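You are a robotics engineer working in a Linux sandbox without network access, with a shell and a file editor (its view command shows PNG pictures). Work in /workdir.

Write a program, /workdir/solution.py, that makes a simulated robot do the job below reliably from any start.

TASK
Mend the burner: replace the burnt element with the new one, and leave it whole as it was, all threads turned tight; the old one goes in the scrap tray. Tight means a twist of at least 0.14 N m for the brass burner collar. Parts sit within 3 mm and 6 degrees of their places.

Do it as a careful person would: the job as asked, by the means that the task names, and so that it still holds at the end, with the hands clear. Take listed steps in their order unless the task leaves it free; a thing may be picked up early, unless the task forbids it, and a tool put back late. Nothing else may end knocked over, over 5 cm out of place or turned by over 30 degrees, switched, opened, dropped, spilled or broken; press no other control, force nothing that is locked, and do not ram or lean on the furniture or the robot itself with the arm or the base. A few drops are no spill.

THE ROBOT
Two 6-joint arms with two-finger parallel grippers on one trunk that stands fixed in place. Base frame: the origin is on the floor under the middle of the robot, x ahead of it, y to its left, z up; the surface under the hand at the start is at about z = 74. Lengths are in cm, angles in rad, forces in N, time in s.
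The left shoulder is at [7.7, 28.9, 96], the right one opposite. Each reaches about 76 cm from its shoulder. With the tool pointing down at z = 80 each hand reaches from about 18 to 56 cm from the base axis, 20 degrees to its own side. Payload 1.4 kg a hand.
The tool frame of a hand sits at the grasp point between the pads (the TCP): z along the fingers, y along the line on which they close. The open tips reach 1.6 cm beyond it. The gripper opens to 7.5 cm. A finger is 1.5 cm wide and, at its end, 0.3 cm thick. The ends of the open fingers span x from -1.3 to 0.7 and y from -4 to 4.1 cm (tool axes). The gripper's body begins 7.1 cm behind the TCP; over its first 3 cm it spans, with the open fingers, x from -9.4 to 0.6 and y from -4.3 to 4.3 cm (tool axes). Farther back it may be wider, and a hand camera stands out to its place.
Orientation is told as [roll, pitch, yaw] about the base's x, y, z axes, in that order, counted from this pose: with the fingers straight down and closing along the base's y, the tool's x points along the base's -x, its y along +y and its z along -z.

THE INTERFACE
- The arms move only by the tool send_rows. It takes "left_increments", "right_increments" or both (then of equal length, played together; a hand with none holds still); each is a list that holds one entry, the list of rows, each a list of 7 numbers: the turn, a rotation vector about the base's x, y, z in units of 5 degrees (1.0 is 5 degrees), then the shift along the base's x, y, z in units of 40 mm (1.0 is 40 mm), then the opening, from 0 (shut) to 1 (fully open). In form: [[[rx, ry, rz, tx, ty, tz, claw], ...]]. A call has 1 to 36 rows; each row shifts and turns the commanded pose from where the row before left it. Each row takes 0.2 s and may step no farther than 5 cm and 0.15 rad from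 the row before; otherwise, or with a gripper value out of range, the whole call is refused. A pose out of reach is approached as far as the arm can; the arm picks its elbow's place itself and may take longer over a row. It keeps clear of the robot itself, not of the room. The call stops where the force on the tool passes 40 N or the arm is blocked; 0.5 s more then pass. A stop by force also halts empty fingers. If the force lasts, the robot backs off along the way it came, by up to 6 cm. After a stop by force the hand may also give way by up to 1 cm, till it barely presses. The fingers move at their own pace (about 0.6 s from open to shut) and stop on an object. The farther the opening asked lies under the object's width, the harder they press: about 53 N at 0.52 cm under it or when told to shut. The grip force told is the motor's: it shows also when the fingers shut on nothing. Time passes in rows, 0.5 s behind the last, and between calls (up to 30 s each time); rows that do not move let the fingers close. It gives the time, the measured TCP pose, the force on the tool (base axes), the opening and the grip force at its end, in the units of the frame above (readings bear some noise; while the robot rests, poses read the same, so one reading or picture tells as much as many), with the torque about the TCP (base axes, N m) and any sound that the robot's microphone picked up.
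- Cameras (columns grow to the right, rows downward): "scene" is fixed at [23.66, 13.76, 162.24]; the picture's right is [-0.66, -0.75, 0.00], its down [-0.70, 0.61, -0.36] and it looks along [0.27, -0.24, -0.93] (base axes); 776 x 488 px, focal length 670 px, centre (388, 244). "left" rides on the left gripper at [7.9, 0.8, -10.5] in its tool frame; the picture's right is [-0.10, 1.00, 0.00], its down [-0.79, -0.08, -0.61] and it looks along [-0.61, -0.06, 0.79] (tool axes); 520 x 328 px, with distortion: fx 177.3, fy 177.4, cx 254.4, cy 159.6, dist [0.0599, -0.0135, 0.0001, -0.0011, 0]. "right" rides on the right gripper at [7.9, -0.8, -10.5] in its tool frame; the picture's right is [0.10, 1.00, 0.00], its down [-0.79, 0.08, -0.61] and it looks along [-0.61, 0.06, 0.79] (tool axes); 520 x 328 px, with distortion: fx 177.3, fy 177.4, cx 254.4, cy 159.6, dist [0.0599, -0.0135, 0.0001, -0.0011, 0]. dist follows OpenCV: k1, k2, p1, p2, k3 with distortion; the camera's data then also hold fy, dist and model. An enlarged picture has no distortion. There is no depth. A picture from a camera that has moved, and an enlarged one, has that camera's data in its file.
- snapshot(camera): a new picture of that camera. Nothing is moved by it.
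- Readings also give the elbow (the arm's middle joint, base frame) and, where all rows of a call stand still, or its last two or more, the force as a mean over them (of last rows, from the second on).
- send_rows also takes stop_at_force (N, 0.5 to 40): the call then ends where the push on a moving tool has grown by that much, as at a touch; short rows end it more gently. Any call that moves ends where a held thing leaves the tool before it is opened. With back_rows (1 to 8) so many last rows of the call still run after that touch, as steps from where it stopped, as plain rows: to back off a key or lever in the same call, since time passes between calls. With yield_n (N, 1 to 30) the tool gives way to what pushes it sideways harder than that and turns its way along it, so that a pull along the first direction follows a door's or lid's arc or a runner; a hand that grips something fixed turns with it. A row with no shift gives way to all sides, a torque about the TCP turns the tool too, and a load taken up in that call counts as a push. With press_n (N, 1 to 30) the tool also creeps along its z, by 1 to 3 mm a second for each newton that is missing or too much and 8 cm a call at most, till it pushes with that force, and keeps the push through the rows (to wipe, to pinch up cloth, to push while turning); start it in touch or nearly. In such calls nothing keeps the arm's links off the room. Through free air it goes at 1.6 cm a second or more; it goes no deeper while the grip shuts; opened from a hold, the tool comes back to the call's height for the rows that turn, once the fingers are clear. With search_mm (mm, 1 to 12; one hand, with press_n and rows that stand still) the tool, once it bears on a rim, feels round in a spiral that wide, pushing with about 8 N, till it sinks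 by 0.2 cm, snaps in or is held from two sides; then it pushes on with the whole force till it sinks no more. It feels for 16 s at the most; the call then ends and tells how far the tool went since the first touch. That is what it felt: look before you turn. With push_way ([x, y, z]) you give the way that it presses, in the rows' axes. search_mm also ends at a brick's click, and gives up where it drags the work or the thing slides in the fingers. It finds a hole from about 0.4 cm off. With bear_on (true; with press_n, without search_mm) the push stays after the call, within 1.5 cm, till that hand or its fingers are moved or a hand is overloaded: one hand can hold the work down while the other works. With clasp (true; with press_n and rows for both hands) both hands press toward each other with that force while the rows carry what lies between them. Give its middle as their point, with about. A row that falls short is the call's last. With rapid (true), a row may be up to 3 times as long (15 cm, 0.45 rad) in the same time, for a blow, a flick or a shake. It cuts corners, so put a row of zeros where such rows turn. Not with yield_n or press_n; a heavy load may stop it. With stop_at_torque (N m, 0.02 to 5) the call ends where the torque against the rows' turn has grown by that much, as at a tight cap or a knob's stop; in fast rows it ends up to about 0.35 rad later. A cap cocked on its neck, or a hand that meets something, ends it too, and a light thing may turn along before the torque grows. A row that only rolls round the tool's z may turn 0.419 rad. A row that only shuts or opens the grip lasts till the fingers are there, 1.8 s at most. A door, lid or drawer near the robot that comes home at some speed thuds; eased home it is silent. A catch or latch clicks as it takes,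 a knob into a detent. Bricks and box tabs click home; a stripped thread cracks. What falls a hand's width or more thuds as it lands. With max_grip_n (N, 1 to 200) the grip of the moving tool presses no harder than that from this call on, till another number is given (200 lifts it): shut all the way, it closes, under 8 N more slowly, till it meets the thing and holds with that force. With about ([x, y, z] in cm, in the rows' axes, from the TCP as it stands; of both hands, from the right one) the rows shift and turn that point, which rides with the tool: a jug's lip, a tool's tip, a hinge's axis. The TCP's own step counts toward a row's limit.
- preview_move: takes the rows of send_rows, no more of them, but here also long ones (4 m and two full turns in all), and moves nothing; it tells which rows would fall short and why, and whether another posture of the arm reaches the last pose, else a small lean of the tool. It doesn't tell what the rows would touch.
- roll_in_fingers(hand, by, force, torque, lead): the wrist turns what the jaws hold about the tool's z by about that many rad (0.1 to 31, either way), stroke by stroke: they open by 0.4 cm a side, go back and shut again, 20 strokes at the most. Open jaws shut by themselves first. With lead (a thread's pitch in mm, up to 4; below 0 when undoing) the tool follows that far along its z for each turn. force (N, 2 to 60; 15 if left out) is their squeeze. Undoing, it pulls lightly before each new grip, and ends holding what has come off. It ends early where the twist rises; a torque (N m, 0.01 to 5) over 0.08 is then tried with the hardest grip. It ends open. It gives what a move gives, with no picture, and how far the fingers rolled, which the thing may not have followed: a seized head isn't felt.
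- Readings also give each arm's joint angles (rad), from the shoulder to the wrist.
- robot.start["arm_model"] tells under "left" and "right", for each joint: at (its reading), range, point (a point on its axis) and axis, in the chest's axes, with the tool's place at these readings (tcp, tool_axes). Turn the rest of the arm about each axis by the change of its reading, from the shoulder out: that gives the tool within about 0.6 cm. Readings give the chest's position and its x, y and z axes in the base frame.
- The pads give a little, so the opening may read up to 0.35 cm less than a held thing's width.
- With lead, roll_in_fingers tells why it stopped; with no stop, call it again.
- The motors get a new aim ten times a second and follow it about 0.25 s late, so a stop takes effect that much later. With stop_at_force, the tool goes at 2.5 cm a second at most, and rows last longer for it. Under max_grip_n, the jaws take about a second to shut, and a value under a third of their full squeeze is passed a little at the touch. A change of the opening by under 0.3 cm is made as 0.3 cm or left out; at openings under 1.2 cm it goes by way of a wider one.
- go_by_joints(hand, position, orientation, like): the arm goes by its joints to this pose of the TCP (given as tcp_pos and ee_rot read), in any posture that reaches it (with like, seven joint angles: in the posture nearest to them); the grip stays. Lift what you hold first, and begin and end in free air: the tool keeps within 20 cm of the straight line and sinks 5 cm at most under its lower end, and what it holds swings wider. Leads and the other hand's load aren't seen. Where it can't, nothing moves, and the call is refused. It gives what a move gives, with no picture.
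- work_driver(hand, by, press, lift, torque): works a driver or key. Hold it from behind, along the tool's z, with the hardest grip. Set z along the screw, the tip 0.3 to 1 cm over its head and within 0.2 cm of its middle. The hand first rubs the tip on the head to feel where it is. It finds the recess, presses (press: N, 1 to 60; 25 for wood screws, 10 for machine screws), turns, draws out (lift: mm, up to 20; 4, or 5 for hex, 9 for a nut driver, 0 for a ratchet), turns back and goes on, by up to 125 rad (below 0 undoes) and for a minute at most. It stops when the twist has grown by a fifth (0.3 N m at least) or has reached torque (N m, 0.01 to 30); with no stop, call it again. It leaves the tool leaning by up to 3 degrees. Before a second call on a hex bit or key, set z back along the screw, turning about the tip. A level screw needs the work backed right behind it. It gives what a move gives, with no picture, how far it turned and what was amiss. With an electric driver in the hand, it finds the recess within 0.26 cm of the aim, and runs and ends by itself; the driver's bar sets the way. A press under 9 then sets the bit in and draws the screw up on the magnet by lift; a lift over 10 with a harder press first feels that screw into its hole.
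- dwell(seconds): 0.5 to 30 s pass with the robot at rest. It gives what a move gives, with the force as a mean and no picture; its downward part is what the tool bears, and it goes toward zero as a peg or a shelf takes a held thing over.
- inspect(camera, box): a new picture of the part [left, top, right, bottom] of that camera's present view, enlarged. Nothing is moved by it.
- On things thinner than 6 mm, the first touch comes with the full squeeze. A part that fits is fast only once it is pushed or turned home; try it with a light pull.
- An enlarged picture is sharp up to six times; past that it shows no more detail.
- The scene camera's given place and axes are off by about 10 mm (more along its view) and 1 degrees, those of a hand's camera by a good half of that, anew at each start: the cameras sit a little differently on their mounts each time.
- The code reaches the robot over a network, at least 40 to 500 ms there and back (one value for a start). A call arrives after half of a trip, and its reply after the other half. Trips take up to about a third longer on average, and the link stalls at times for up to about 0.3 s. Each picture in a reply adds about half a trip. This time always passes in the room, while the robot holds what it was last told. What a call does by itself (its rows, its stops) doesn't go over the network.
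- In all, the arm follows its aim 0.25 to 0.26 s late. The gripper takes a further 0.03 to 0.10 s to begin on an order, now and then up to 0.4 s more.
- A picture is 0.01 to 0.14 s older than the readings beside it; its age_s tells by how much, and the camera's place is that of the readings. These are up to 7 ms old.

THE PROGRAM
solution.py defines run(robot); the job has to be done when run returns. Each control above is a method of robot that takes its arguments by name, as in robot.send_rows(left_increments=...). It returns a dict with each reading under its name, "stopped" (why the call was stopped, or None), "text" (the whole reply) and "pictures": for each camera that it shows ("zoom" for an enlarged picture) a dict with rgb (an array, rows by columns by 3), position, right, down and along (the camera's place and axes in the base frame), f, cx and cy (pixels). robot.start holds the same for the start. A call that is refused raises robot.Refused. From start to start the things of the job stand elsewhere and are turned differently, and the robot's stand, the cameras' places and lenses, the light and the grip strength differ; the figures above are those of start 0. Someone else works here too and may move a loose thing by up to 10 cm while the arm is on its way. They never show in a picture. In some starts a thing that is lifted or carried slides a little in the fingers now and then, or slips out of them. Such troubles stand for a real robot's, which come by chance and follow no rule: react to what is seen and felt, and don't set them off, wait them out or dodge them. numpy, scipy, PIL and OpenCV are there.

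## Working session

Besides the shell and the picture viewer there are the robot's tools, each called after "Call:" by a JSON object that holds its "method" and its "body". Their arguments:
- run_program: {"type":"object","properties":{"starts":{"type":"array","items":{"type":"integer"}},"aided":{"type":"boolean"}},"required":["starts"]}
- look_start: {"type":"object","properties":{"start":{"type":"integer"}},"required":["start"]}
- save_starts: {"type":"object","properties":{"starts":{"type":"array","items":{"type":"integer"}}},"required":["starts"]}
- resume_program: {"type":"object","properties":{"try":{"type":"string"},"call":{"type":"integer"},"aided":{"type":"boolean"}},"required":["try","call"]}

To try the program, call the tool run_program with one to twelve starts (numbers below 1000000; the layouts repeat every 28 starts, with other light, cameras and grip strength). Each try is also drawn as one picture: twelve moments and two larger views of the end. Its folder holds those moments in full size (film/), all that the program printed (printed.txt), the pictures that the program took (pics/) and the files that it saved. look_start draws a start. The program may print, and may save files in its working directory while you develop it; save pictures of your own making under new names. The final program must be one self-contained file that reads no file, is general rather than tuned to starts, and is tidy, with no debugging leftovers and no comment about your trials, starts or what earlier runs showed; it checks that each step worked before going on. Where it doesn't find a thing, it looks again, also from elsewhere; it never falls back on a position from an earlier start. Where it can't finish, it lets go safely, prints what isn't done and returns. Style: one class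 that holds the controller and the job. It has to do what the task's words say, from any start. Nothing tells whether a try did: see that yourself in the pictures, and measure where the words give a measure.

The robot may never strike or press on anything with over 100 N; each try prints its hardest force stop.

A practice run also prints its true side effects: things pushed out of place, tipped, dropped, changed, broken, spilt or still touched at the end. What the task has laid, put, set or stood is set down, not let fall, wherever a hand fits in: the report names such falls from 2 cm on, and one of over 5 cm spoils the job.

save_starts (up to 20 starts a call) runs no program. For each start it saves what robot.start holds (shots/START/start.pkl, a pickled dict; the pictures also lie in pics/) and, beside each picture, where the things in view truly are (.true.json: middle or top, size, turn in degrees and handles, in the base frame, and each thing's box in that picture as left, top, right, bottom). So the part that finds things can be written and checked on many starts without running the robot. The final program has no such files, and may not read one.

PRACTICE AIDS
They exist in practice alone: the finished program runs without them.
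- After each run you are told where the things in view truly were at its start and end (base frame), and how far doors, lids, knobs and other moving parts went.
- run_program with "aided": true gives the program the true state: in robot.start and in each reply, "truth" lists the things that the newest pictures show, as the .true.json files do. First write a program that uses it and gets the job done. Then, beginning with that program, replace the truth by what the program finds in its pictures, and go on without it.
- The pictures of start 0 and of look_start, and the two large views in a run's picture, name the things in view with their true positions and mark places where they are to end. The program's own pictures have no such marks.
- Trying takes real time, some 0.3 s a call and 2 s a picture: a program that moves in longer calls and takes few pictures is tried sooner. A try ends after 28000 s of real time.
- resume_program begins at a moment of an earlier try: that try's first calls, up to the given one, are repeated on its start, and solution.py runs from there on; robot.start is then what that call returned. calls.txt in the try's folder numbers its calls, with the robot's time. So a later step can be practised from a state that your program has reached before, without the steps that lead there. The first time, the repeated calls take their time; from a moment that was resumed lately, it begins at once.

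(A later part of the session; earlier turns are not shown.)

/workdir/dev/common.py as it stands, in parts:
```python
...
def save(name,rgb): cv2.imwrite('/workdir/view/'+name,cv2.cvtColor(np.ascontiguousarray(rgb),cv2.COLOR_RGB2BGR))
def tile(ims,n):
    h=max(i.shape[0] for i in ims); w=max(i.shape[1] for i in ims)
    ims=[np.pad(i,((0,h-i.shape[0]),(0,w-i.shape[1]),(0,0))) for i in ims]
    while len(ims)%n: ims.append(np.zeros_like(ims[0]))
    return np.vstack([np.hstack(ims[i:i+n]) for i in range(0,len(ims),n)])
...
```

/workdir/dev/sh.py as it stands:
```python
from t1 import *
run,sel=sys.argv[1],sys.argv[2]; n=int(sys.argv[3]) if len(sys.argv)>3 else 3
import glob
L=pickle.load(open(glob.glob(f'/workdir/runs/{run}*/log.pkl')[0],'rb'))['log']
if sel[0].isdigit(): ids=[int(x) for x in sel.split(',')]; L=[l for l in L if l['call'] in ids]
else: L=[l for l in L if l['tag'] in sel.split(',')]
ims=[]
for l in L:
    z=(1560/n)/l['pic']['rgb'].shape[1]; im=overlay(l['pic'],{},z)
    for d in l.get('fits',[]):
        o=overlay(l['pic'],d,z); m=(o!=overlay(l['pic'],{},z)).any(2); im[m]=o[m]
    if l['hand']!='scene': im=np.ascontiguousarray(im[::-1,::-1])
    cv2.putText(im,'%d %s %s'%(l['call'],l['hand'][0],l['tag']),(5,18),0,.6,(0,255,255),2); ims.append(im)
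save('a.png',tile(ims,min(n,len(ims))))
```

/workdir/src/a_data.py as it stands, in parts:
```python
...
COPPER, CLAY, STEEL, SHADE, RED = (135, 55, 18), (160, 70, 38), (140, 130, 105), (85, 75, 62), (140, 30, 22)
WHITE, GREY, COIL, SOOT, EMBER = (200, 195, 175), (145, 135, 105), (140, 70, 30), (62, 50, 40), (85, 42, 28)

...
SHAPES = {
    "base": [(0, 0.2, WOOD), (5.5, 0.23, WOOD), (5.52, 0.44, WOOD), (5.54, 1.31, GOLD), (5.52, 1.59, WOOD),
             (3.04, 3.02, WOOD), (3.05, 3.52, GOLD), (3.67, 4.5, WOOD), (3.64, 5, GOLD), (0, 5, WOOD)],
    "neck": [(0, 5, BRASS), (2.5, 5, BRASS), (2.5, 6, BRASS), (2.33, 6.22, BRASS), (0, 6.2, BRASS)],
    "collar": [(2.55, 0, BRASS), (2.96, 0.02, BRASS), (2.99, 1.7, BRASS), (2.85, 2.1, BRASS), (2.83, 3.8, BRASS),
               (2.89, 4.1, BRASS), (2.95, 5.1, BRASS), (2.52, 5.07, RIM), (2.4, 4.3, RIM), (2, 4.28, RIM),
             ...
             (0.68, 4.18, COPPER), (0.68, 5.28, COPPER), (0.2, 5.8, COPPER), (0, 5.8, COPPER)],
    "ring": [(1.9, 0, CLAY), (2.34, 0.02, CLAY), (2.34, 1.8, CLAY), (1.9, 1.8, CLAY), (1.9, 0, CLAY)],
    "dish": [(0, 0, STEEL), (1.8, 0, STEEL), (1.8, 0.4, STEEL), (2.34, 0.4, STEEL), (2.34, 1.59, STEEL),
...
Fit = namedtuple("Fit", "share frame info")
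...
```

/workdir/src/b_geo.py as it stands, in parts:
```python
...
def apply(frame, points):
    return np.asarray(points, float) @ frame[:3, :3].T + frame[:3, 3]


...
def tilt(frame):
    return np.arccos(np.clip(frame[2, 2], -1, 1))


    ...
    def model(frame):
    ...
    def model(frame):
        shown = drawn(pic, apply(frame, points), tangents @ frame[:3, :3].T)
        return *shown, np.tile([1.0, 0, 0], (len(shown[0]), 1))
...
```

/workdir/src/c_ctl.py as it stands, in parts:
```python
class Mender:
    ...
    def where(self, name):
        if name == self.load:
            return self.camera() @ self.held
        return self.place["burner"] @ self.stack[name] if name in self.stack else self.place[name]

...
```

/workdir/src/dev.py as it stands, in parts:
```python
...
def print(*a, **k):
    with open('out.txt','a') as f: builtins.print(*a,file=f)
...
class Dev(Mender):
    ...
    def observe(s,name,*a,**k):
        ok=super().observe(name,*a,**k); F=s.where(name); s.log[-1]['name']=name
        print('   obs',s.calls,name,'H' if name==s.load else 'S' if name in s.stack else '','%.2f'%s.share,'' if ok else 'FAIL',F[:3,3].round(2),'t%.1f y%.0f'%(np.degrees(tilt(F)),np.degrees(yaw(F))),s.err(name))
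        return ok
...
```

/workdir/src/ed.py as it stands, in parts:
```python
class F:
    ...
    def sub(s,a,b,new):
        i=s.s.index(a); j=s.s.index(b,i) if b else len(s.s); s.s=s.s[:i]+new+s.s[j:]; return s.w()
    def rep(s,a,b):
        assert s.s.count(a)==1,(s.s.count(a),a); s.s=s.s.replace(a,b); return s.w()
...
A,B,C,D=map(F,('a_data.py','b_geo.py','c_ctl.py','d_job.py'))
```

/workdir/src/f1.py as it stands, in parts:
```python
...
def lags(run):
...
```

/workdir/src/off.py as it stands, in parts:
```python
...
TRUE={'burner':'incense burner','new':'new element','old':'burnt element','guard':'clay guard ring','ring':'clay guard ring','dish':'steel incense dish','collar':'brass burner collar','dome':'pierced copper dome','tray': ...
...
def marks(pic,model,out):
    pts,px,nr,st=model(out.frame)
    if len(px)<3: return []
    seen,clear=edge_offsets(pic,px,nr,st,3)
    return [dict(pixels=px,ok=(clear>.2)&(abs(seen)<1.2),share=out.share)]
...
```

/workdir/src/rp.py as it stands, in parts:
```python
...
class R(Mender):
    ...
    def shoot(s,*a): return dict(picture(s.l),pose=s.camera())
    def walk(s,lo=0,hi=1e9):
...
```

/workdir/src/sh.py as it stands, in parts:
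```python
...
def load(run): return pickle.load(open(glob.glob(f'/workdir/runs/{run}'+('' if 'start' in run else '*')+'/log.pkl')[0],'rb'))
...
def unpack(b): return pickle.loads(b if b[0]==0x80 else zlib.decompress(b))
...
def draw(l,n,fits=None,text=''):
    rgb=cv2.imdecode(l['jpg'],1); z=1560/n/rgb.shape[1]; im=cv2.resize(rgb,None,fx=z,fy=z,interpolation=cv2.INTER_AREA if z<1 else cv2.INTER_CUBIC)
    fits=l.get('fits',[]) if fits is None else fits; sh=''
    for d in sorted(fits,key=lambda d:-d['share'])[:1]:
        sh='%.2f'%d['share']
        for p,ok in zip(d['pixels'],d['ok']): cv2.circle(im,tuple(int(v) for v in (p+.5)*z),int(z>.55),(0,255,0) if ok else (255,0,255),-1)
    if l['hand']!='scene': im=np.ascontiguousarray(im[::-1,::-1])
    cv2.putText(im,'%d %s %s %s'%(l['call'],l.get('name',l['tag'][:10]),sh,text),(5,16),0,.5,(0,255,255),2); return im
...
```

```bash
cd /workdir/src; cat dev.py x8.py mock.py ed.py mk.sh br.sh lg.sh; cat x9.py
```

```text
# ================= development only
import zlib, pickle, builtins, traceback, time as _time
def print(*a, **k):
    with open('out.txt','a') as f: builtins.print(*a,file=f)
TRUE={'burner':'incense burner','new':'new element','old':'burnt element','guard':'clay guard ring','ring':'clay guard ring','dish':'steel incense dish','collar':'brass burner collar','dome':'pierced copper dome','tray':'scrap tray','block':'spares block'}
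HALF={'burner':3.1,'new':1.2,'old':1.2,'guard':.85,'ring':.85,'dish':.75,'collar':2.55,'dome':2.9,'tray':1.1,'block':.85}
np.set_printoptions(suppress=True,linewidth=200)
_fit=fit
def fit(pic,guess,model,spread):
    out=_fit(pic,guess,model,spread)
    b=Dev.me
    if b is not None and b.log:
        pts,px,nr,st=model(out.frame)
        if len(pts)>3:
            seen,clear=edge_offsets(pic,px,nr,st,3)
            b.log[-1].setdefault('fits',[]).append(dict(pixels=px.astype(np.float32),ok=(clear>.2)&(abs(seen)<1.2),share=out.share,F=out.frame,guess=guess,spread=spread))
        b.share=out.share
    return out
class Dev(Mender):
    me=None; SKIP=('robot','log','states','now','lenses','arms')
    def __init__(s,robot,resume=None):
        Dev.me=s; s.log=[]; s.states={}; s.calls=0; s.tr={}; s.share=0; s.fresh=set()
        if resume:
            D=pickle.load(open(f'/workdir/runs/{resume[0]}/log.pkl','rb')); b=D['states'][resume[1]]; s.__dict__.update(pickle.loads(b if b[0]==0x80 else zlib.decompress(b))); s.lenses=D['lenses']; s.arms=D['arms']
            s.robot=robot; s.now=robot.start if 'clock' in robot.start else s.lastnow; s.calls=resume[1]
        else: super().__init__(robot)
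        s.note(robot.start)
    def note(s,r):
        if r.get('truth') and r.get('pictures'): s.fresh=set()
        for o in r.get('truth') or []:
            if 'centre' in o: s.tr[o['name']]=o; s.fresh.add(o['name'])
    def keep(s):
        s.lastnow={k:v for k,v in s.now.items() if k not in('pictures','truth','arm_model')}
        s.states[s.calls]=zlib.compress(pickle.dumps({k:v for k,v in s.__dict__.items() if k not in s.SKIP}),1)
    def call(s,control,**k):
        s.keep(); s.calls+=1
        if s.calls>LIMIT: raise SystemError('too many calls')
        r=super().call(control,**k); s.note(r); s.lastcall=(control,k)
        if 'clock' in r:
            extra=[l for l in r['text'].split('\n') if not l.startswith(('clock','left_','right_','chest','left joints','right joints'))]
            if extra or r['stopped']: print('  !!',s.calls,r['stopped'],extra)
        return r
    def picture(s,*a,**k):
        pic=super().picture(*a,**k)
        import inspect
        st=[f.function for f in inspect.stack(0)[1:8] if f.function!='shoot']
        s.log.append(dict(call=s.calls,hand=s.hand,tag='/'.join(list(dict.fromkeys(st))[:3]),pic={k:v for k,v in pic.items() if k not in('tone','rgb','hidden','soft','maps')},jpg=cv2.imencode('.jpg',pic['rgb'],[1,96,7,0x111111])[1],hidden=cv2.imencode('.png',pic['hidden'].astype(np.uint8))[1],
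            truth={n:s.tr[n] for n in s.fresh},tool=s.tool(),things={n:s.where(n) for n in s.things()},load=s.load,stack=dict(s.stack),opening=float(s.read('opening')),joints=s.read('joint angles'),reading=s.reading()))
        return pic
    def err(s,name):
        o=s.tr.get(TRUE[name])
        if o is None or TRUE[name] not in s.fresh or name not in s.things(): return ''
        F=s.where(name); return 'true %s t%d y%d err %s'%(o['centre'],o['tilt'],o['yaw'],(apply(F,(0,0,HALF[name]))-o['centre']).round(2))
    def observe(s,name,*a,**k):
        ok=super().observe(name,*a,**k); F=s.where(name); s.log[-1]['name']=name
        print('   obs',s.calls,name,'H' if name==s.load else 'S' if name in s.stack else '','%.2f'%s.share,'' if ok else 'FAIL',F[:3,3].round(2),'t%.1f y%.0f'%(np.degrees(tilt(F)),np.degrees(yaw(F))),s.err(name))
        return ok
    def show(s,tag=''):
        h=s.hand; r=s.now; print(tag,s.calls,r['clock'],h[0],s.tool()[:3,3].round(2),'F',r.get(h+'_mean force',r[h+'_ft_force']),'M',r[h+'_moment'],'op',r[h+'_opening'],r[h+'_grip_force'])
    def dump(s):
        s.keep(); pickle.dump(dict(log=s.log,states=s.states,tr=s.tr,lenses=s.lenses,arms=s.arms),open('log.pkl','wb'))
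RESUME=None; LIMIT=620
def run(robot):
    b=Dev(robot,RESUME); t=_time.time(); c=_time.process_time()
    try: job(b)
    except Exception: print(traceback.format_exc()[-1500:])
    finally: b.dump(); print('END calls',b.calls,'clock',b.now['clock'],'real %.0f cpu %.0f'%(_time.time()-t,_time.process_time()-c))
def traced(name):
    f=getattr(Mender,name)
    def g(s,*a,**k):
        s.show('>'+name+' '+' '.join(x for x in a if isinstance(x,str)))
        return f(s,*a,**k)
    setattr(Dev,name,g)
for n in 'take put seat set_down release unscrew tighten twist_home find calibrate survey back_off wiggle try_pull let_go'.split(): traced(n)
def job(b): b.mend()
from off import *
import common,json
class Rob:
    class Refused(Exception): pass
    def __init__(s,n):
        s.start=common.start(n); s.tr=common.truth(n); s.now=dict(s.start); s.T={}; s.load=None; s.t=0; s.hits={}; s.calls=0
        g=lambda k:pose(rot([0,0,np.radians(s.tr[TRUE[k]]['yaw'])]),[*s.tr[TRUE[k]]['centre'][:2],74])
        s.P={k:g(k) for k in('burner','tray','new')}; s.P.update({k:s.P['burner']@up(PARTS[k].seat) for k in('old','guard','collar','dome')})
        for h in SIDE: s.T[h]=pose(Rotation.from_euler('xyz',s.start[h+'_ee_rot']).as_matrix()@attitude(0,0),s.start[h+'_tcp_pos'])
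    def dwell(s,seconds): return s.now
    def send_rows(s,**k):
        h=[x for x in SIDE if x+'_increments' in k][0]; rows=np.array(k[h+'_increments'][0]); now=s.now=dict(s.now,stopped=None); s.calls+=1; s.t+=1+.2*len(rows); Ts=[]
        assert len(rows)<=36 and norm(rows[:,:3],axis=1).max()*5<np.degrees(.15) and norm(rows[:,3:6],axis=1).max()*4<5,rows
        for r in rows:
            if r[6]>0: s.load=None; now[h+'_opening']=7.5*r[6]
            elif not s.load:
                c=[n for n in('collar','guard','new','old','dome') if norm(apply(s.P[n],(0,0,PARTS[n].band[0]+.7))-apply(s.T[h],(0,0,1)))<.8]
                now[h+'_opening']=PARTS[c[0]].width if c else 0
                if c: s.load=c[0]; s.rel=inv(s.T[h])@s.P[c[0]]
            s.T[h]=nudged(s.T[h],np.r_[np.radians(r[:3]*5),r[3:6]*4])
            if s.load:
                n=s.load; F=s.T[h]@s.rel; z0=s.P[n][2,3]
                if apart(F,s.P['burner'])<1:
                    dz=max(74+PARTS[n].seat+THREAD*(n=='collar')-F[2,3],0)
                    if n=='collar' and (z0<79.955 or dz>0 and r[2]<-.1):
                        z=min(z0+np.radians(r[2]*5)/6.283*.25,79.96); dz=max(z,79.2)-F[2,3]; now[h+'_moment']=[0,0,.5*(z<79.2001)]
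                        if z<79.2 and 'stop_at_torque' in k: now['stopped']='torque'
                else: dz=max(74+.4*(apart(F,s.P['tray'])<4)-extent(n,F)[0],0)
                s.T[h]=up(dz)@s.T[h]; s.P[n]=up(dz)@F
            Ts.append(s.T[h])
        Ts=np.array(Ts); J,ok=s.b.solve(h,Ts); ok=s.b.can_reach(h,Ts)
        if not ok[-1] or (~ok).sum()>2 and s.calls>3: s.hits['unreach']=s.hits.get('unreach',0)+1
        H=np.vstack([HULL,[(0,y*(now[h+'_opening']/2+.2),1.4,.3) for y in(1,-1)]]); pts=carried(Ts,H[:,:3])
        for n,o in s.tr.items():
            if (n in TRUE.values() and n!='spares block') or 'size' not in o: continue
            q=(pts-o['centre'])@rot([0,0,np.radians(o.get('yaw',0))]); d=(norm(np.maximum(abs(q)-np.array(o['size'])/2,0),axis=2)-H[:,3]).min()
            if n=='leaflet':
                sx,sy,sz=np.array(o['size'])/2; sg=np.sign(((np.array([0,0,0])-o['centre'])@rot([0,0,np.radians(o['yaw'])]))[1]); nn=np.array([sg*sz,sy])/np.hypot(sy,sz)
                d=(np.maximum(norm(np.maximum(abs(q)-np.array(o['size'])/2,0),axis=2),q[...,1:]@nn-.5)-H[:,3]).min()
            if d<.3: s.hits[n]=min(s.hits.get(n,9),round(d,1))
        now.update({h+'_tcp_pos':s.T[h][:3,3],h+'_ee_rot':Rotation.from_matrix(s.T[h][:3,:3]@attitude(0,0).T).as_euler('xyz'),h+'_joint angles':J[-1]}); return now
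class M(Mender):
    def picture(s,box=None): s.robot.t+=.6; s.pics=getattr(s,'pics',0)+1; return dict(hidden=np.zeros(3))
    def sight(s,*a): return True
    def observe(s,name):
        s.picture(); F=s.robot.P[name]
        if name!='burner': s.record(name,F)
        return True
    def find_pins(s): pass
    def spot(s,name,*a): s.place[name]=s.robot.P[name]; return True
    def map_table(s):
        if 'burner' in s.lost or s.room.any(): return
        for h in('left','right','scene'):
            p=s.lenses[h]; rgb=p['rgb']
            if 'dist' in p: rgb=cv2.undistort(rgb,np.array([[p['f'],0,p['cx']],[0,p['fy'],p['cy']],[0,0,1]]),np.array(p['dist']))
            pic=dict(p,soft=cv2.GaussianBlur(rgb.astype(np.float32),(0,0),.7),hidden=np.zeros(rgb.shape[:2],bool),pose=pose(common.camR(p),p['position']))
            s.room=np.maximum(s.room,bare_table(pic,s.place['burner']))
    def release(s,support):
        T=s.tool(); s.notes.append('%s>%s %s l%.2f h%.1f'%(s.load,s.hand[0],'(%.0f,%.0f)'%tuple(T[:2,3]) if support=='table' else support[0],np.arcsin(-T[2,0]),np.angle(np.exp(1j*(np.arctan2(-T[0,1],T[1,1])-s.bearing(T[:3,3]))))))
        super().release(support)
    def reach_for_collar(s,way):
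        l,h=super().reach_for_collar(way); s.notes.append('scr %s l%.2f %.1f..%.1f'%(s.hand[0],l,h[0],h[-1])); return l,h
if __name__=='__main__':
  for n in map(int,sys.argv[1:]):
    t=time.time(); r=Rob(n); r.b=b=M(r); b.notes=[]; b.mend()
    print(n,'t%.0f calls %d pics %d cpu %.0f'%(r.t,r.calls,b.pics,time.time()-t),r.hits,' | '.join(b.notes[:6]))
class F:
    def __init__(s,p): s.p='/workdir/src/'+p; s.s=open(s.p).read()
    def sub(s,a,b,new):
        i=s.s.index(a); j=s.s.index(b,i) if b else len(s.s); s.s=s.s[:i]+new+s.s[j:]; return s.w()
    def rep(s,a,b):
        assert s.s.count(a)==1,(s.s.count(a),a); s.s=s.s.replace(a,b); return s.w()
    def w(s): open(s.p,'w').write(s.s); return s
A,B,C,D=map(F,('a_data.py','b_geo.py','c_ctl.py','d_job.py'))
cd /workdir/src; cat [a-k]_*.py dev.py "$@" > ../solution.py; python -m py_compile ../solution.py
# brief of runs
cd /workdir/runs
for d in $1*; do echo "== $d"; grep -v "^   obs" $d/out.txt | awk '/^>/{ if ($1!=">set_down" && $1!=">release" && $1!=">try_pull" && $1!=">back_off" && $1!=">put") {s=$1; for(i=2;i<=4;i++){ s=s" "$i; if ($i ~ /^[0-9]+$/) break}; printf "%s ", s}; next} /the torque grew/{next} {print "\n  " substr($0,1,200)}' | grep -v '^$'; done
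# log of a run between calls
awk -v a=$2 -v b=$3 '{c=""; for(i=2;i<=4;i++) if ($i ~ /^[0-9]+$/){c=$i;break}; if(c!="") cur=c+0; if(cur>=a && cur<=b) print}' /workdir/runs/$1*/out.txt | sed 's/^ *//; s/\[ */[/g; s/  */ /g; s/^obs //' | cut -c1-170
def job(b):
    b.use('right'); g=np.random.default_rng(0)
    for r,lean,hd in ((32,.25,0.),(44,.7,.5),(52,.35,-.6)):
        T=pose(attitude(.3+hd,lean),(6+r*np.cos(.3),-30+r*np.sin(.3),97)); b.travel(T)
        for i in range(22):
            s=np.r_[g.normal(size=3)*.01*(i%3==0),g.normal(size=3)*(.15,.4,.8)[i%3]]
            if i>15: s=np.r_[0,0,0,0,0,(-.5,-.5,-.5,.5,.5,.5)[i-16]]
            n=int(norm(s[3:])/.6)+1; b.send([s/n]*n)
            if i%8==0: b.call('dwell',seconds=1)
        for i in range(5):
            s=np.r_[0,0,0,g.normal(size=3)*.4]; k=np.arange(9); ph=k*2.2
            path=(np.r_[0,np.linspace(1,0,8)]*.7)[:,None]*np.c_[0*k,0*k,0*k,np.cos(ph),np.cos(ph),np.sin(ph)]
            b.send([s,*np.diff(path,axis=0)])
```

```bash
cd /workdir/src; cat rp.py rel.py r2.py sh.py mv.py f1.py; ls /workdir; ls /workdir/runs 2>/dev/null | tail -20
```

```text
# replay of the filter on logged pictures
from off import *
import common,functools
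cload=functools.cache(load)
class R(Mender):
    def __init__(s,run):
        D=s.D=cload(run); n=int(glob.glob(f'/workdir/runs/{run}*')[0].split('start')[1])
        class Rb: start=dict(common.start(n%28),arm_model=D['arms'],pictures=D['lenses'])
        super().__init__(Rb); s.chest=unpack(D['states'][min(D['states'])])['chest']
    def shoot(s,*a): return dict(picture(s.l),pose=s.camera())
    def walk(s,lo=0,hi=1e9):
        L={l['call']:l for l in s.D['log']}
        for c in sorted(s.D['states']):
            if c<lo or c>hi: continue
            st=s.st=unpack(s.D['states'][c])
            if c==lo: s.__dict__.update(st); s.now=st['lastnow']; s.whole=st.get('whole',st['done']<1); continue
            s.hand=st['hand']; b=s.reading(); s.now=st['lastnow']; s.forget(difference(s.reading(),b))
            if c+1 in L: s.l=L[c+1]; yield s.l
from off import *
# held part relative to the burner: estimated and true
D=load(sys.argv[1]); a,b=map(int,sys.argv[2:4])
for l in D['log']:
    n=l.get('name')
    if a<=l['call']<=b and n and n==l['load']:
        st=unpack(D['states'][l['call']]); F=l['pic']['pose']@st['held']; B=st['place']['burner']; t=l['truth']; o=t.get(TRUE[n]); tb=t.get('incense burner'); h=l['hand']
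        print(l['call'],n,(apply(F,(0,0,HALF[n]))-B[:3,3]-(0,0,HALF[n]+PARTS[n].seat)).round(2),'t%.1f y%.0f'%(np.degrees(tilt(F)),np.degrees(yaw(inv(B)@F))),*(('true',(np.array(o['centre'])-[*tb['centre'][:2],74+HALF[n]+PARTS[n].seat]).round(1),o['tilt'],(o['yaw']-tb['yaw'])%360) if o and tb else ()),st['lastnow'][h+'_ft_force'],'sock %.1f'%st['sockets'])
from rp import *
# refit logged observations with the current code
for run in sys.argv[2:]:
  L=load(run)['log']
  for l in L:
    n=l.get('name')
    if n in sys.argv[1].split(',') :
        b=R(run); list(b.walk(l['call']-1,l['call']-1)); b.l=l; b.sh=[]
        m=b.measure
        def mm(*a,**k): r=m(*a,**k); b.sh.append(round(r[1],2)); return r
        b.measure=mm
        ok=b.observe(n); o=l['truth'].get(TRUE[n]); print(l['call'],n,ok,b.sh,o and (apply(b.where(n),(0,0,HALF[n]))-o['centre']).round(2))
import pickle,glob,sys,cv2,numpy as np
sys.path.append('/workdir/dev'); from common import save,tile
def load(run): return pickle.load(open(glob.glob(f'/workdir/runs/{run}'+('' if 'start' in run else '*')+'/log.pkl')[0],'rb'))
import zlib
def unpack(b): return pickle.loads(b if b[0]==0x80 else zlib.decompress(b))
def picture(l):
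    p=dict(l['pic']); p['rgb']=cv2.imdecode(l['jpg'],1); p['hidden']=cv2.imdecode(l['hidden'],0)>0; p['maps']={}; p['soft']=cv2.GaussianBlur(p['rgb'].astype(np.float32),(0,0),.7); return p
def draw(l,n,fits=None,text=''):
    rgb=cv2.imdecode(l['jpg'],1); z=1560/n/rgb.shape[1]; im=cv2.resize(rgb,None,fx=z,fy=z,interpolation=cv2.INTER_AREA if z<1 else cv2.INTER_CUBIC)
    fits=l.get('fits',[]) if fits is None else fits; sh=''
    for d in sorted(fits,key=lambda d:-d['share'])[:1]:
        sh='%.2f'%d['share']
        for p,ok in zip(d['pixels'],d['ok']): cv2.circle(im,tuple(int(v) for v in (p+.5)*z),int(z>.55),(0,255,0) if ok else (255,0,255),-1)
    if l['hand']!='scene': im=np.ascontiguousarray(im[::-1,::-1])
    cv2.putText(im,'%d %s %s %s'%(l['call'],l.get('name',l['tag'][:10]),sh,text),(5,16),0,.5,(0,255,255),2); return im
if __name__=='__main__':
    run,sel=sys.argv[1:3]; n=int(sys.argv[3]) if len(sys.argv)>3 else 4
    L=load(run)['log']
    if '-' in sel: a,b=map(int,sel.split('-')); L=[l for l in L if a<=l['call']<=b]
    elif sel[0].isdigit(): L=[l for l in L if str(l['call']) in sel.split(',')]
    else: L=[l for l in L if any(k==l.get('name') or k in l['tag'] for k in sel.split(','))]
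    save('a.png',tile([draw(l,n,[] if len(sys.argv)>4 else None) for l in L],min(n,len(L))))
from off import *
# things that moved while not held, and slides in the hand
for d in sorted(glob.glob(f'/workdir/runs/{sys.argv[1]}*')):
  D=load(d.split('/')[-1]); last={}; held=None; out=[]
  for l in D['log']:
    for k,o in l['truth'].items():
        if 'size' not in o or 'centre' not in o or 'bangle' in k: continue
        mine=l['load'] and (k==TRUE[l['load']] or l['load']=='guard' and 'dish' in k)
        if k in last and not mine and not last[k][2] and (norm(np.subtract(o['centre'],last[k][1]['centre']))>.7 or abs(o['tilt']-last[k][1]['tilt'])>8):
            out.append('%s %d-%d %s t%d->%s t%d tool %s->%s'%(k,last[k][0]['call'],l['call'],last[k][1]['centre'],last[k][1]['tilt'],o['centre'],o['tilt'],last[k][0]['tool'][:3,3].round(),l['tool'][:3,3].round()))
        last[k]=(l,o,mine)
    if l['load'] and l.get('name')==l['load']:
        st=unpack(D['states'][l['call']]); a=inv(l['tool'])@l['things'][l['load']]; b=inv(l['tool'])@l['pic']['pose']@st['held']; s=(b-a)@(0,0,HALF[l['load']],1)
        if norm(s)>.3 or norm(a[:3,2]-b[:3,2])>.06: out.append('slide %s %d %s %s'%(l['load'],l['call'],s[:3].round(2),difference(b,a)[:3].round(2)))
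  print(d.split('/')[-1],*out,sep='\n   ')
from rp import *
def plot(x,y,c,lim,t,w=260,h=260):
    im=np.full((h,w,3),255,np.uint8); x=np.array(x,float); x=(x-x.min())/np.ptp(x)*(w-20)+10
    for v in np.arange(-lim,lim+1,lim/4): yy=int(h/2-v/lim*h/2); cv2.line(im,(0,yy),(w,yy),(200,200,200) if v else (0,0,0)); cv2.putText(im,'%g'%v,(0,yy),0,.3,(0,0,0))
    for a,b,k in zip(x,y,c): cv2.circle(im,(int(a),int(np.clip(h/2-b/lim*h/2,0,h))),2,(220,0,0) if k>0 else (0,0,220) if k<0 else (150,150,150),-1)
    cv2.putText(im,str(t),(w//2,12),0,.5,(0,0,0)); im[:,-1]=0; im[-1]=0; return im
def lags(run):
    b=R(run); out=[]; cmd={}
    for c in sorted(b.D['states']):
        st=unpack(b.D['states'][c]); b.now=st['lastnow']
        if c==0:
            for b.hand in SIDE: cmd[b.hand]=b.reading()
            continue
        ctl,k=st['lastcall']
        if ctl!='send_rows': continue
        h=b.hand=[x for x in SIDE if x+'_increments' in k][0]
        for r in np.array(k[h+'_increments'][0]): cmd[h]=nudged(cmd[h],np.r_[np.radians(r[:3]*5),r[3:6]*4])
        if b.now['stopped']: cmd[h]=b.reading()
        q=b.read('joint angles'); (ax,),(pv,),(T,)=b.chain(h,q[None]); J=np.r_[ax.T,np.cross(ax,T[:3,3]-pv).T]
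        d=difference(cmd[h],b.reading()); tau=J.T@np.r_[b.read('moment'),b.read('ft_force')/100]
        out.append(dict(c=c,h=h,q=q,lag=np.linalg.pinv(J)@d,d=d,tau=tau,J=J,load=st['load']))
    return out
if __name__=='__main__':
    ims=[]
    for run in sys.argv[1:]:
        o=[x for x in lags(run) if x['h']=='right']; q=np.array([x['q'] for x in o]); L=np.array([x['lag'] for x in o]); dq=np.diff(q,axis=0,prepend=q[:1])
        ims+=[plot(range(len(o)),L[:,j]*1e3,np.fix(dq[:,j]*1e3/1.5),20,j) for j in (0,1,3,4,5,6)]
    save('a.png',tile(ims,6))
__pycache__
dev
pics
runs
shots
solution.py
src
start0
view
017_start36
017_start37
017_start38
017_start47
017_start48
017_start49
017_start51
018_start3
019_start3
020_start3
021_start3
022_start3
023_start1
023_start3
024_start1
024_start14
024_start37
024_start8
025_start18
025_start20
```

```bash
cd /workdir/src; cat off.py; grep -h "reach" ../runs/02[34]*/out.txt | cut -c1-330 | head -4; cat > /tmp/q1.py <<'E'
import sys; sys.path.insert(0,'/workdir/src')
from f1 import *
for run in ('025_start18','025_start20'):
    D=load(run)
    o=[x for x in lags(run) if x['h']=='right' and len(unpack(D['states'][x['c']])['lastcall'][1]['right_increments'][0])==10]
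    for i in range(0,len(o)-4,5):
        d=np.array([x['d'] for x in o[i:i+5]]); print(run,[x['c'] for x in o[i:i+5]],(d.mean(0)*[1e3,1e3,1e3,1,1,1]).round(2),(d.std(0)*[1e3,1e3,1e3,1,1,1]).round(2))
D=load('024_start1'); o=lags('024_start1')
for i,x in enumerate(o):
    if unpack(D['states'][x['c']])['lastnow']['stopped']:
        for y in o[i-3:i+6]: print(y['c'],(y['d']*[1e3,1e3,1e3,1,1,1]).round(2),unpack(D['states'][y['c']])['lastnow']['right_opening'])
        print()
t=D['log'][0]['truth']
for k,v in D['tr'].items():
    if k in TRUE.values(): print(k,v['centre'],v['size'])
E
python /tmp/q1.py
```

```text
from sh import *
import time
for f in sorted(glob.glob('/workdir/src/[a-k]_*.py'))[:0]: pass
exec(compile(''.join(open(f).read() for f in sorted(glob.glob('/workdir/src/[a-k]_*.py'))),'/workdir/solution.py','exec'))
np.set_printoptions(suppress=True,linewidth=200)
TRUE={'burner':'incense burner','new':'new element','old':'burnt element','guard':'clay guard ring','ring':'clay guard ring','dish':'steel incense dish','collar':'brass burner collar','dome':'pierced copper dome','tray':'scrap tray','block':'spares block'}
HALF={'burner':3.1,'new':1.2,'old':1.2,'guard':.85,'ring':.85,'dish':.75,'collar':2.55,'dome':2.9,'tray':1.1,'block':.85}
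def marks(pic,model,out):
    pts,px,nr,st=model(out.frame)
    if len(px)<3: return []
    seen,clear=edge_offsets(pic,px,nr,st,3)
    return [dict(pixels=px,ok=(clear>.2)&(abs(seen)<1.2),share=out.share)]
def setup(l,name):
    pic=picture(l); C=pic['pose']; T=l['things']
    group=[name]+(list(l['stack']) if name=='burner' else [])
    bodies=BODIES[name]+[b for n in group[1:] for b in placed(BODIES[n],l['stack'][n])]
    return pic,solid_edges(pic,bodies,[b for n in T if n not in group for b in placed(BODIES[n],inv(C)@T[n])],.25 if name=='burner' else .2)
def spread_of(pic,doubt):
    axes=np.kron(np.eye(2),pic['pose'][:3,:3]); return axes.T@np.diag(doubt)**2@axes
  !! 231 None ["left hand out of reach, approached as far as the arm can: row 10 (row 10: the arm can't take that pose from this posture; short by 0.6 cm and 0.0 rad)"]
  !! 170 None ['right hand out of reach, approached as far as the arm can: row 4 (row 4: joint 4 at its end (1 is at the shoulder); short by 0.2 cm and 0.07 rad)']
  !! 171 None ['right hand out of reach, approached as far as the arm can: row 1 (row 1: joint 4 at its end (1 is at the shoulder); short by 0.2 cm and 0.105 rad)']
  !! 173 None ['right hand out of reach, approached as far as the arm can: row 2 (row 2: joint 4 at its end (1 is at the shoulder); short by 0.3 cm and 0.122 rad)']
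025_start18 [28, 29, 30, 31, 32] [ 0.51  0.3  -1.01 -0.01 -0.07 -0.02] [0.91 0.85 0.48 0.03 0.05 0.02]
025_start18 [59, 60, 61, 62, 63] [-1.34  1.04 -0.78 -0.12 -0.07 -0.1 ] [0.78 1.46 1.63 0.03 0.03 0.07]
025_start18 [90, 91, 92, 93, 94] [  1.45  25.07 -60.01   0.39   0.13   0.23] [1.09 1.   0.77 0.04 0.03 0.05]
025_start20 [28, 29, 30, 31, 32] [-5.23 -0.4   1.88 -0.06 -0.07 -0.08] [1.42 1.14 0.34 0.03 0.02 0.02]
025_start20 [59, 60, 61, 62, 63] [-1.19  1.27  0.74 -0.17 -0.09 -0.14] [0.8  2.23 0.77 0.06 0.02 0.08]
025_start20 [90, 91, 92, 93, 94] [ -0.87  22.43 -59.24   0.36   0.09   0.19] [1.55 2.52 0.6  0.02 0.04 0.08]Traceback (most recent call last):
  File "/tmp/q1.py", line 8, in <module>
    D=load('024_start1'); o=lags('024_start1')
                            ~~~~^^^^^^^^^^^^^^
  File "/workdir/src/f1.py", line 14, in lags
    ctl,k=st['lastcall']
          ~~^^^^^^^^^^^^
KeyError: 'lastcall'
```

```bash
cd /workdir/src; cat > /tmp/q1.py <<'E'
import sys; sys.path.insert(0,'/workdir/src')
from off import *
D=load('024_start8')
last={}
for l in D['log']:
    for k in ('ring','dish'):
        o=l['truth'].get(TRUE[k])
        if o and last.get(k)!=o['centre']: print(l['call'],k,o['centre'],o['size'],o['tilt']); last[k]=o['centre']
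print([(l['call'],l.get('name')) for l in D['log'] if l.get('name')=='guard'])
for r in ('024_start1','024_start37','023_start3'):
    print([(l['call'],'H' if l['load'] else '') for l in load(r)['log'] if l.get('name')=='guard'])
E
python /tmp/q1.py | cut -c1-400 | head -30
```

```text
42 dish [47.6, -9.1, 82.4] [4.7, 4.6, 1.5] 0
66 dish [47.7, -9.1, 82.4] [4.7, 4.6, 1.5] 0
148 ring [47.5, -9.2, 81.1] [4.7, 4.6, 1.7] 0
148 dish [47.5, -9.3, 83.9] [4.7, 4.6, 1.5] 26
151 dish [43.8, 0.4, 74.7] [4.7, 4.6, 1.5] 180
166 ring [47.4, -9.3, 83.9] [4.7, 4.6, 1.7] 1
169 ring [27.7, 11.6, 77.7] [4.7, 4.6, 1.7] 33
172 ring [28.2, 10.6, 78.5] [4.7, 4.6, 1.7] 33
175 ring [28.0, 10.2, 78.3] [4.7, 4.6, 1.7] 33
182 ring [25.9, 14.4, 77.8] [4.7, 4.6, 1.7] 33
[(166, 'guard'), (169, 'guard'), (172, 'guard'), (175, 'guard'), (182, 'guard')]
[(140, 'H'), (143, 'H'), (150, ''), (211, ''), (213, ''), (215, ''), (217, ''), (220, 'H'), (222, 'H'), (225, 'H'), (229, 'H'), (232, 'H'), (235, 'H'), (240, 'H'), (244, '')]
[(179, 'H'), (182, 'H'), (187, ''), (345, ''), (347, ''), (350, 'H'), (352, 'H'), (356, 'H'), (359, 'H'), (364, 'H'), (368, '')]
[(473, 'H'), (476, 'H'), (482, ''), (573, ''), (575, ''), (577, ''), (579, ''), (582, 'H'), (584, 'H'), (588, 'H'), (591, 'H'), (596, 'H'), (600, '')]
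```

```bash
cd /workdir/src; cp [a-k]_*.py old/; cat > /tmp/e.py <<'E'
import sys; sys.path.insert(0,'/workdir/src')
from ed import *
A.sub('    "ring": [','    "old":','''    "ring": [(1.9, 0, CLAY), (2.34, 0.02, CLAY), (2.34, 1.7, CLAY), (1.4, 1.7, LIP), (1.4, 1.45, CLAY),
             (1.9, 1.45, CLAY), (1.9, 0, CLAY)],
    "dish": [(0, 0, STEEL), (1.35, 0, STEEL), (1.35, 0.3, SHADE), (2.34, 0.3, STEEL), (2.34, 1.5, SHADE),
             (2.1, 1.5, STEEL), (2.05, 0.5, SHADE), (0, 0.5, SHADE)],
''')
A.rep('WHITE, GREY,','LIP = (175, 85, 45)\nWHITE, GREY,')
E
python /tmp/e.py; cat > g1.py <<'E'
from rp import *
ims=[]
for run,calls in (('024_start1',(140,150,217,229)),('024_start37',(179,182,347,359)),('023_start3',(473,476,579,600))):
  for l in load(run)['log']:
    if l['call'] in calls:
        b=R(run); list(b.walk(l['call']-1,l['call']-1)); b.l=l; b.sh=[]; m=b.measure
        def mm(*a,**k): r=m(*a,**k); b.sh.append(round(r[1],2)); b.first=getattr(b,'first',r[0]); return r
        b.measure=mm; ok=b.observe('guard'); pic=b.shoot(); o=l['truth'].get(TRUE['dish'])
        print(l['call'],ok,b.sh,round(tilt(b.where('guard')),2),o and (apply(b.first,(0,0,2.15))-o['centre']).round(2))
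        ims.append(draw(l,4,marks(pic,b.model(pic,'guard'),Fit(b.sh[0],inv(pic['pose'])@b.first,None))))
save('a.png',tile(ims,4))
E
python g1.py
```

```text
Traceback (most recent call last):
  File "/tmp/e.py", line 8, in <module>
    A.rep('WHITE, GREY,','LIP = (175, 85, 45)\nWHITE, GREY,')
    ~~~~~^^^^^^^^^^^^^^^^^^^^^^^^^^^^^^^^^^^^^^^^^^^^^^^^^^^^
  File "/workdir/src/ed.py", line 6, in rep
    assert s.s.count(a)==1,(s.s.count(a),a); s.s=s.s.replace(a,b); return s.w()
           ^^^^^^^^^^^^^^^
AssertionError: (2, 'WHITE, GREY,')
Traceback (most recent call last):
  File "/workdir/src/g1.py", line 1, in <module>
    from rp import *
  File "/workdir/src/rp.py", line 2, in <module>
    from off import *
  File "/workdir/src/off.py", line 4, in <module>
    exec(compile(''.join(open(f).read() for f in sorted(glob.glob('/workdir/src/[a-k]_*.py'))),'/workdir/solution.py','exec'))
    ~~~~^^^^^^^^^^^^^^^^^^^^^^^^^^^^^^^^^^^^^^^^^^^^^^^^^^^^^^^^^^^^^^^^^^^^^^^^^^^^^^^^^^^^^^^^^^^^^^^^^^^^^^^^^^^^^^^^^^^^^^
  File "/workdir/solution.py", line 42, in <module>
    "ring": [(1.9, 0, CLAY), (2.34, 0.02, CLAY), (2.34, 1.8, CLAY), (1.9, 1.8, CLAY), (1.9, 0, CLAY)],
                                                                               ^^^
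NameError: name 'LIP' is not defined
```

View /workdir/view/a.png

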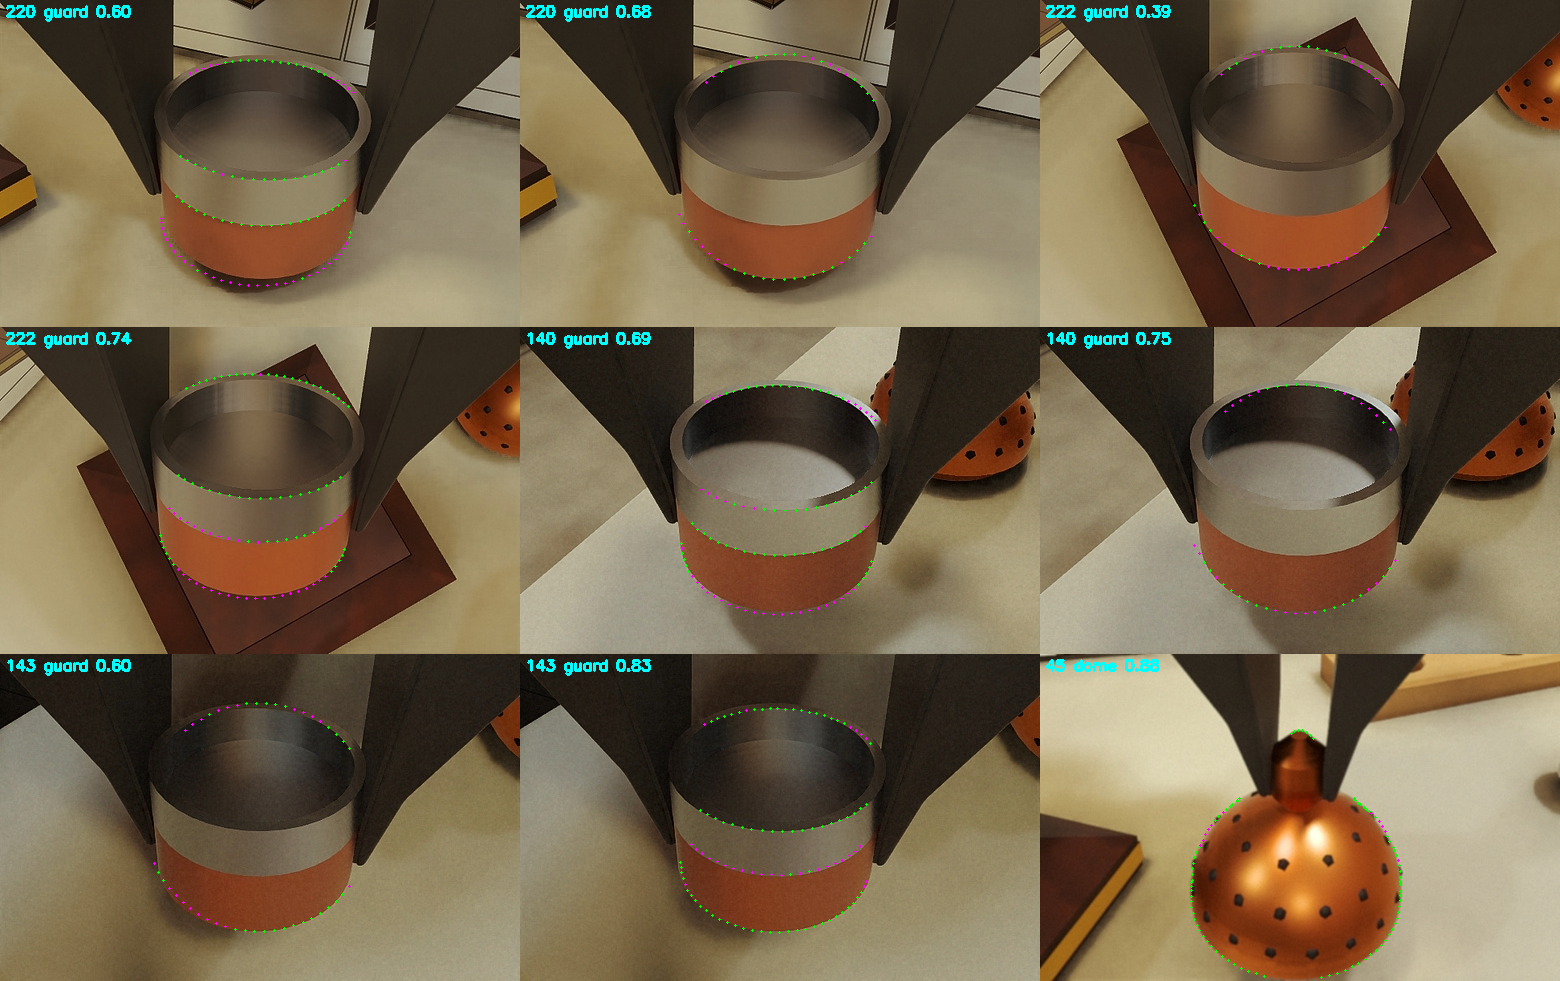

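```bash
cd /workdir/src; cat > /tmp/e.py <<'E'
import sys; sys.path.insert(0,'/workdir/src')
from ed import *
A.sub('    "ring": [','    "old":','''    "ring": [(1.9, 0, CLAY), (2.34, 0, GLAZE), (2.34, 1.7, CLAY), (1.4, 1.7, GLAZE), (1.4, 1.45, CLAY),
             (1.9, 1.45, GLAZE), (1.9, 0, CLAY)],
    "dish": [(0, 0, STEEL), (1.35, 0, SHADE), (1.35, 0.3, STEEL), (2.34, 0.3, SHADE), (2.34, 1.5, STEEL),
             (2.1, 1.5, SHADE), (2.1, 0.5, SOOT), (0, 0.5, SHADE)],
''')
A.rep('\nWHITE, GREY,','\nGLAZE = (175, 85, 45)\nWHITE, GREY,')
E
python /tmp/e.py; python g1.py
```

```text
140 True [0.81] 0.0 [-1.24  0.54 -0.01]
150 True [0.85] 0.01 [-1.15  0.23 -0.08]
217 True [0.8] 0.01 [-1.16  0.47 -0.08]
229 True [0.78] 0.0 [-1.    0.24  0.04]
179 True [0.78] 0.02 [ 0.1  -0.66  0.07]
182 True [0.83] 0.0 [ 0.49 -0.56  0.04]
347 True [0.75] 0.0 [ 0.36 -0.61  0.05]
359 True [0.8] 0.01 [-0.01 -0.75 -0.04]
473 True [0.79] 0.01 [1.24 0.2  0.05]
476 True [0.8] 0.01 [1.02 0.72 0.09]
579 True [0.8] 0.01 [1.06 0.45 0.07]
600 True [0.81] 0.01 [ 1.08 -0.01  0.05]
```

View /workdir/view/a.png

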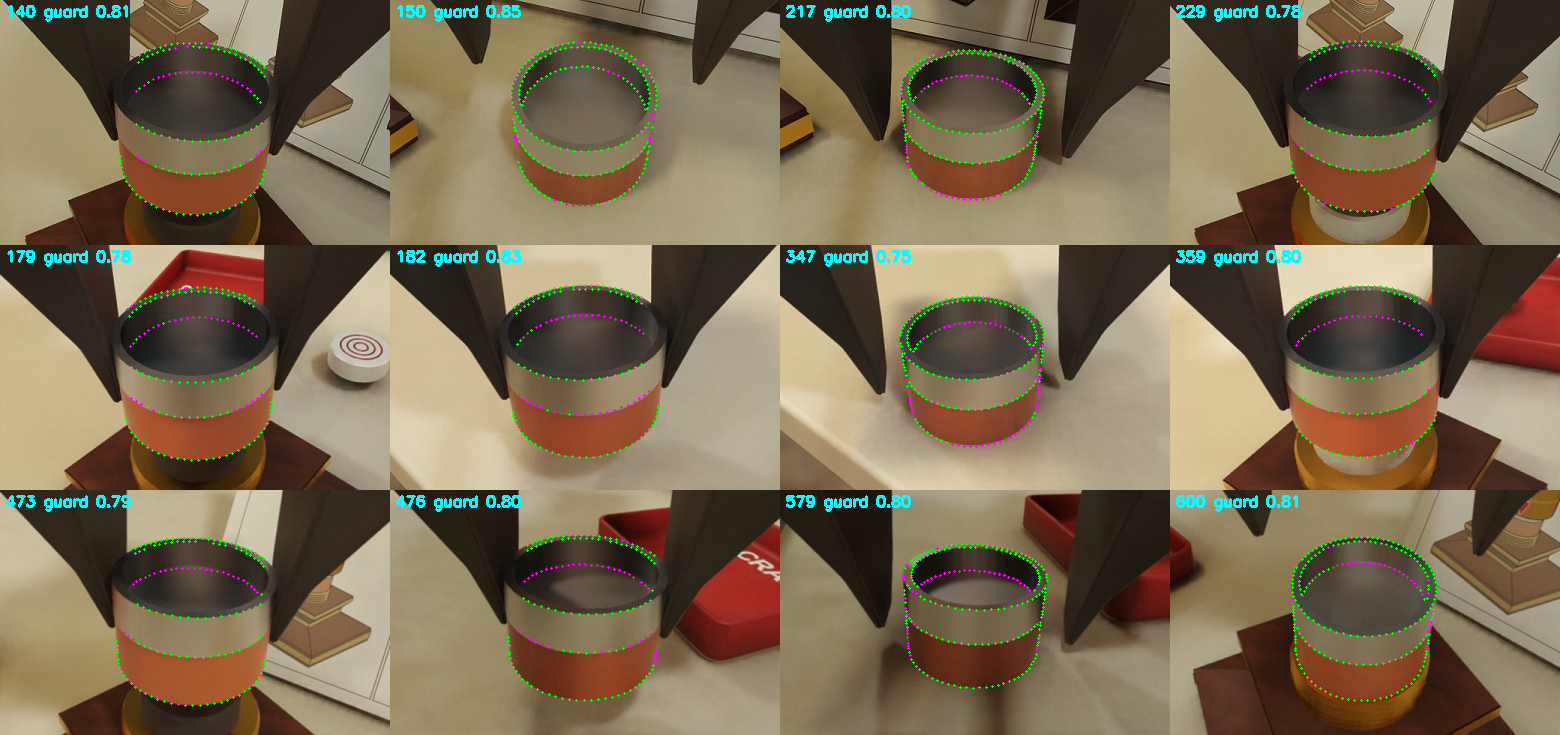

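```bash
cd /workdir/src; cat > g2.py <<'E'
from rp import *
items=[(run,l) for run,calls in (('024_start1',(140,150,217,229)),('024_start37',(179,182,347,359)),('023_start3',(473,476,579,600))) for l in load(run)['log'] if l['call'] in calls]
for fl,r,top,mid in ((.31,2.1,1.5,.3),(.31,2.,1.5,.3),(.31,1.95,1.5,.3),(.31,2.05,1.5,.3),(.31,2.05,1.55,.3),(.31,2.05,1.45,.3)):
    SHAPES['dish']=[(0, 0, STEEL), (1.35, 0, SHADE), (1.35, mid, STEEL), (2.34, mid, SHADE), (2.34, top, STEEL),(max(r,2.05), top, SHADE), (r, fl, SOOT), (0, fl, SHADE)]; S=[]
    for run,l in items:
        b=R(run); list(b.walk(l['call']-1,l['call']-1)); b.l=l; b.sh=[]; m=b.measure
        def mm(*a,**k): r=m(*a,**k); b.sh.append(round(r[1],2)); return r
        b.measure=mm; ok=b.observe('guard'); S.append(b.sh[0])
    print(fl,r,top,np.mean(S).round(3),S)
E
python g2.py
```

```text
0.31 2.1 1.5 0.769 [0.77, 0.73, 0.69, 0.77, 0.76, 0.83, 0.71, 0.79, 0.8, 0.8, 0.8, 0.78]
0.31 2.0 1.5 0.751 [0.77, 0.7, 0.67, 0.75, 0.76, 0.81, 0.69, 0.79, 0.77, 0.78, 0.76, 0.76]
0.31 1.95 1.5 0.751 [0.77, 0.7, 0.68, 0.75, 0.75, 0.81, 0.69, 0.78, 0.77, 0.79, 0.76, 0.76]
0.31 2.05 1.5 0.754 [0.76, 0.71, 0.66, 0.75, 0.76, 0.83, 0.69, 0.78, 0.78, 0.82, 0.75, 0.76]
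0.31 2.05 1.55 0.749 [0.76, 0.69, 0.63, 0.76, 0.76, 0.82, 0.71, 0.79, 0.76, 0.8, 0.75, 0.76]
0.31 2.05 1.45 0.66 [0.63, 0.63, 0.67, 0.61, 0.61, 0.7, 0.68, 0.66, 0.65, 0.68, 0.69, 0.71]
```

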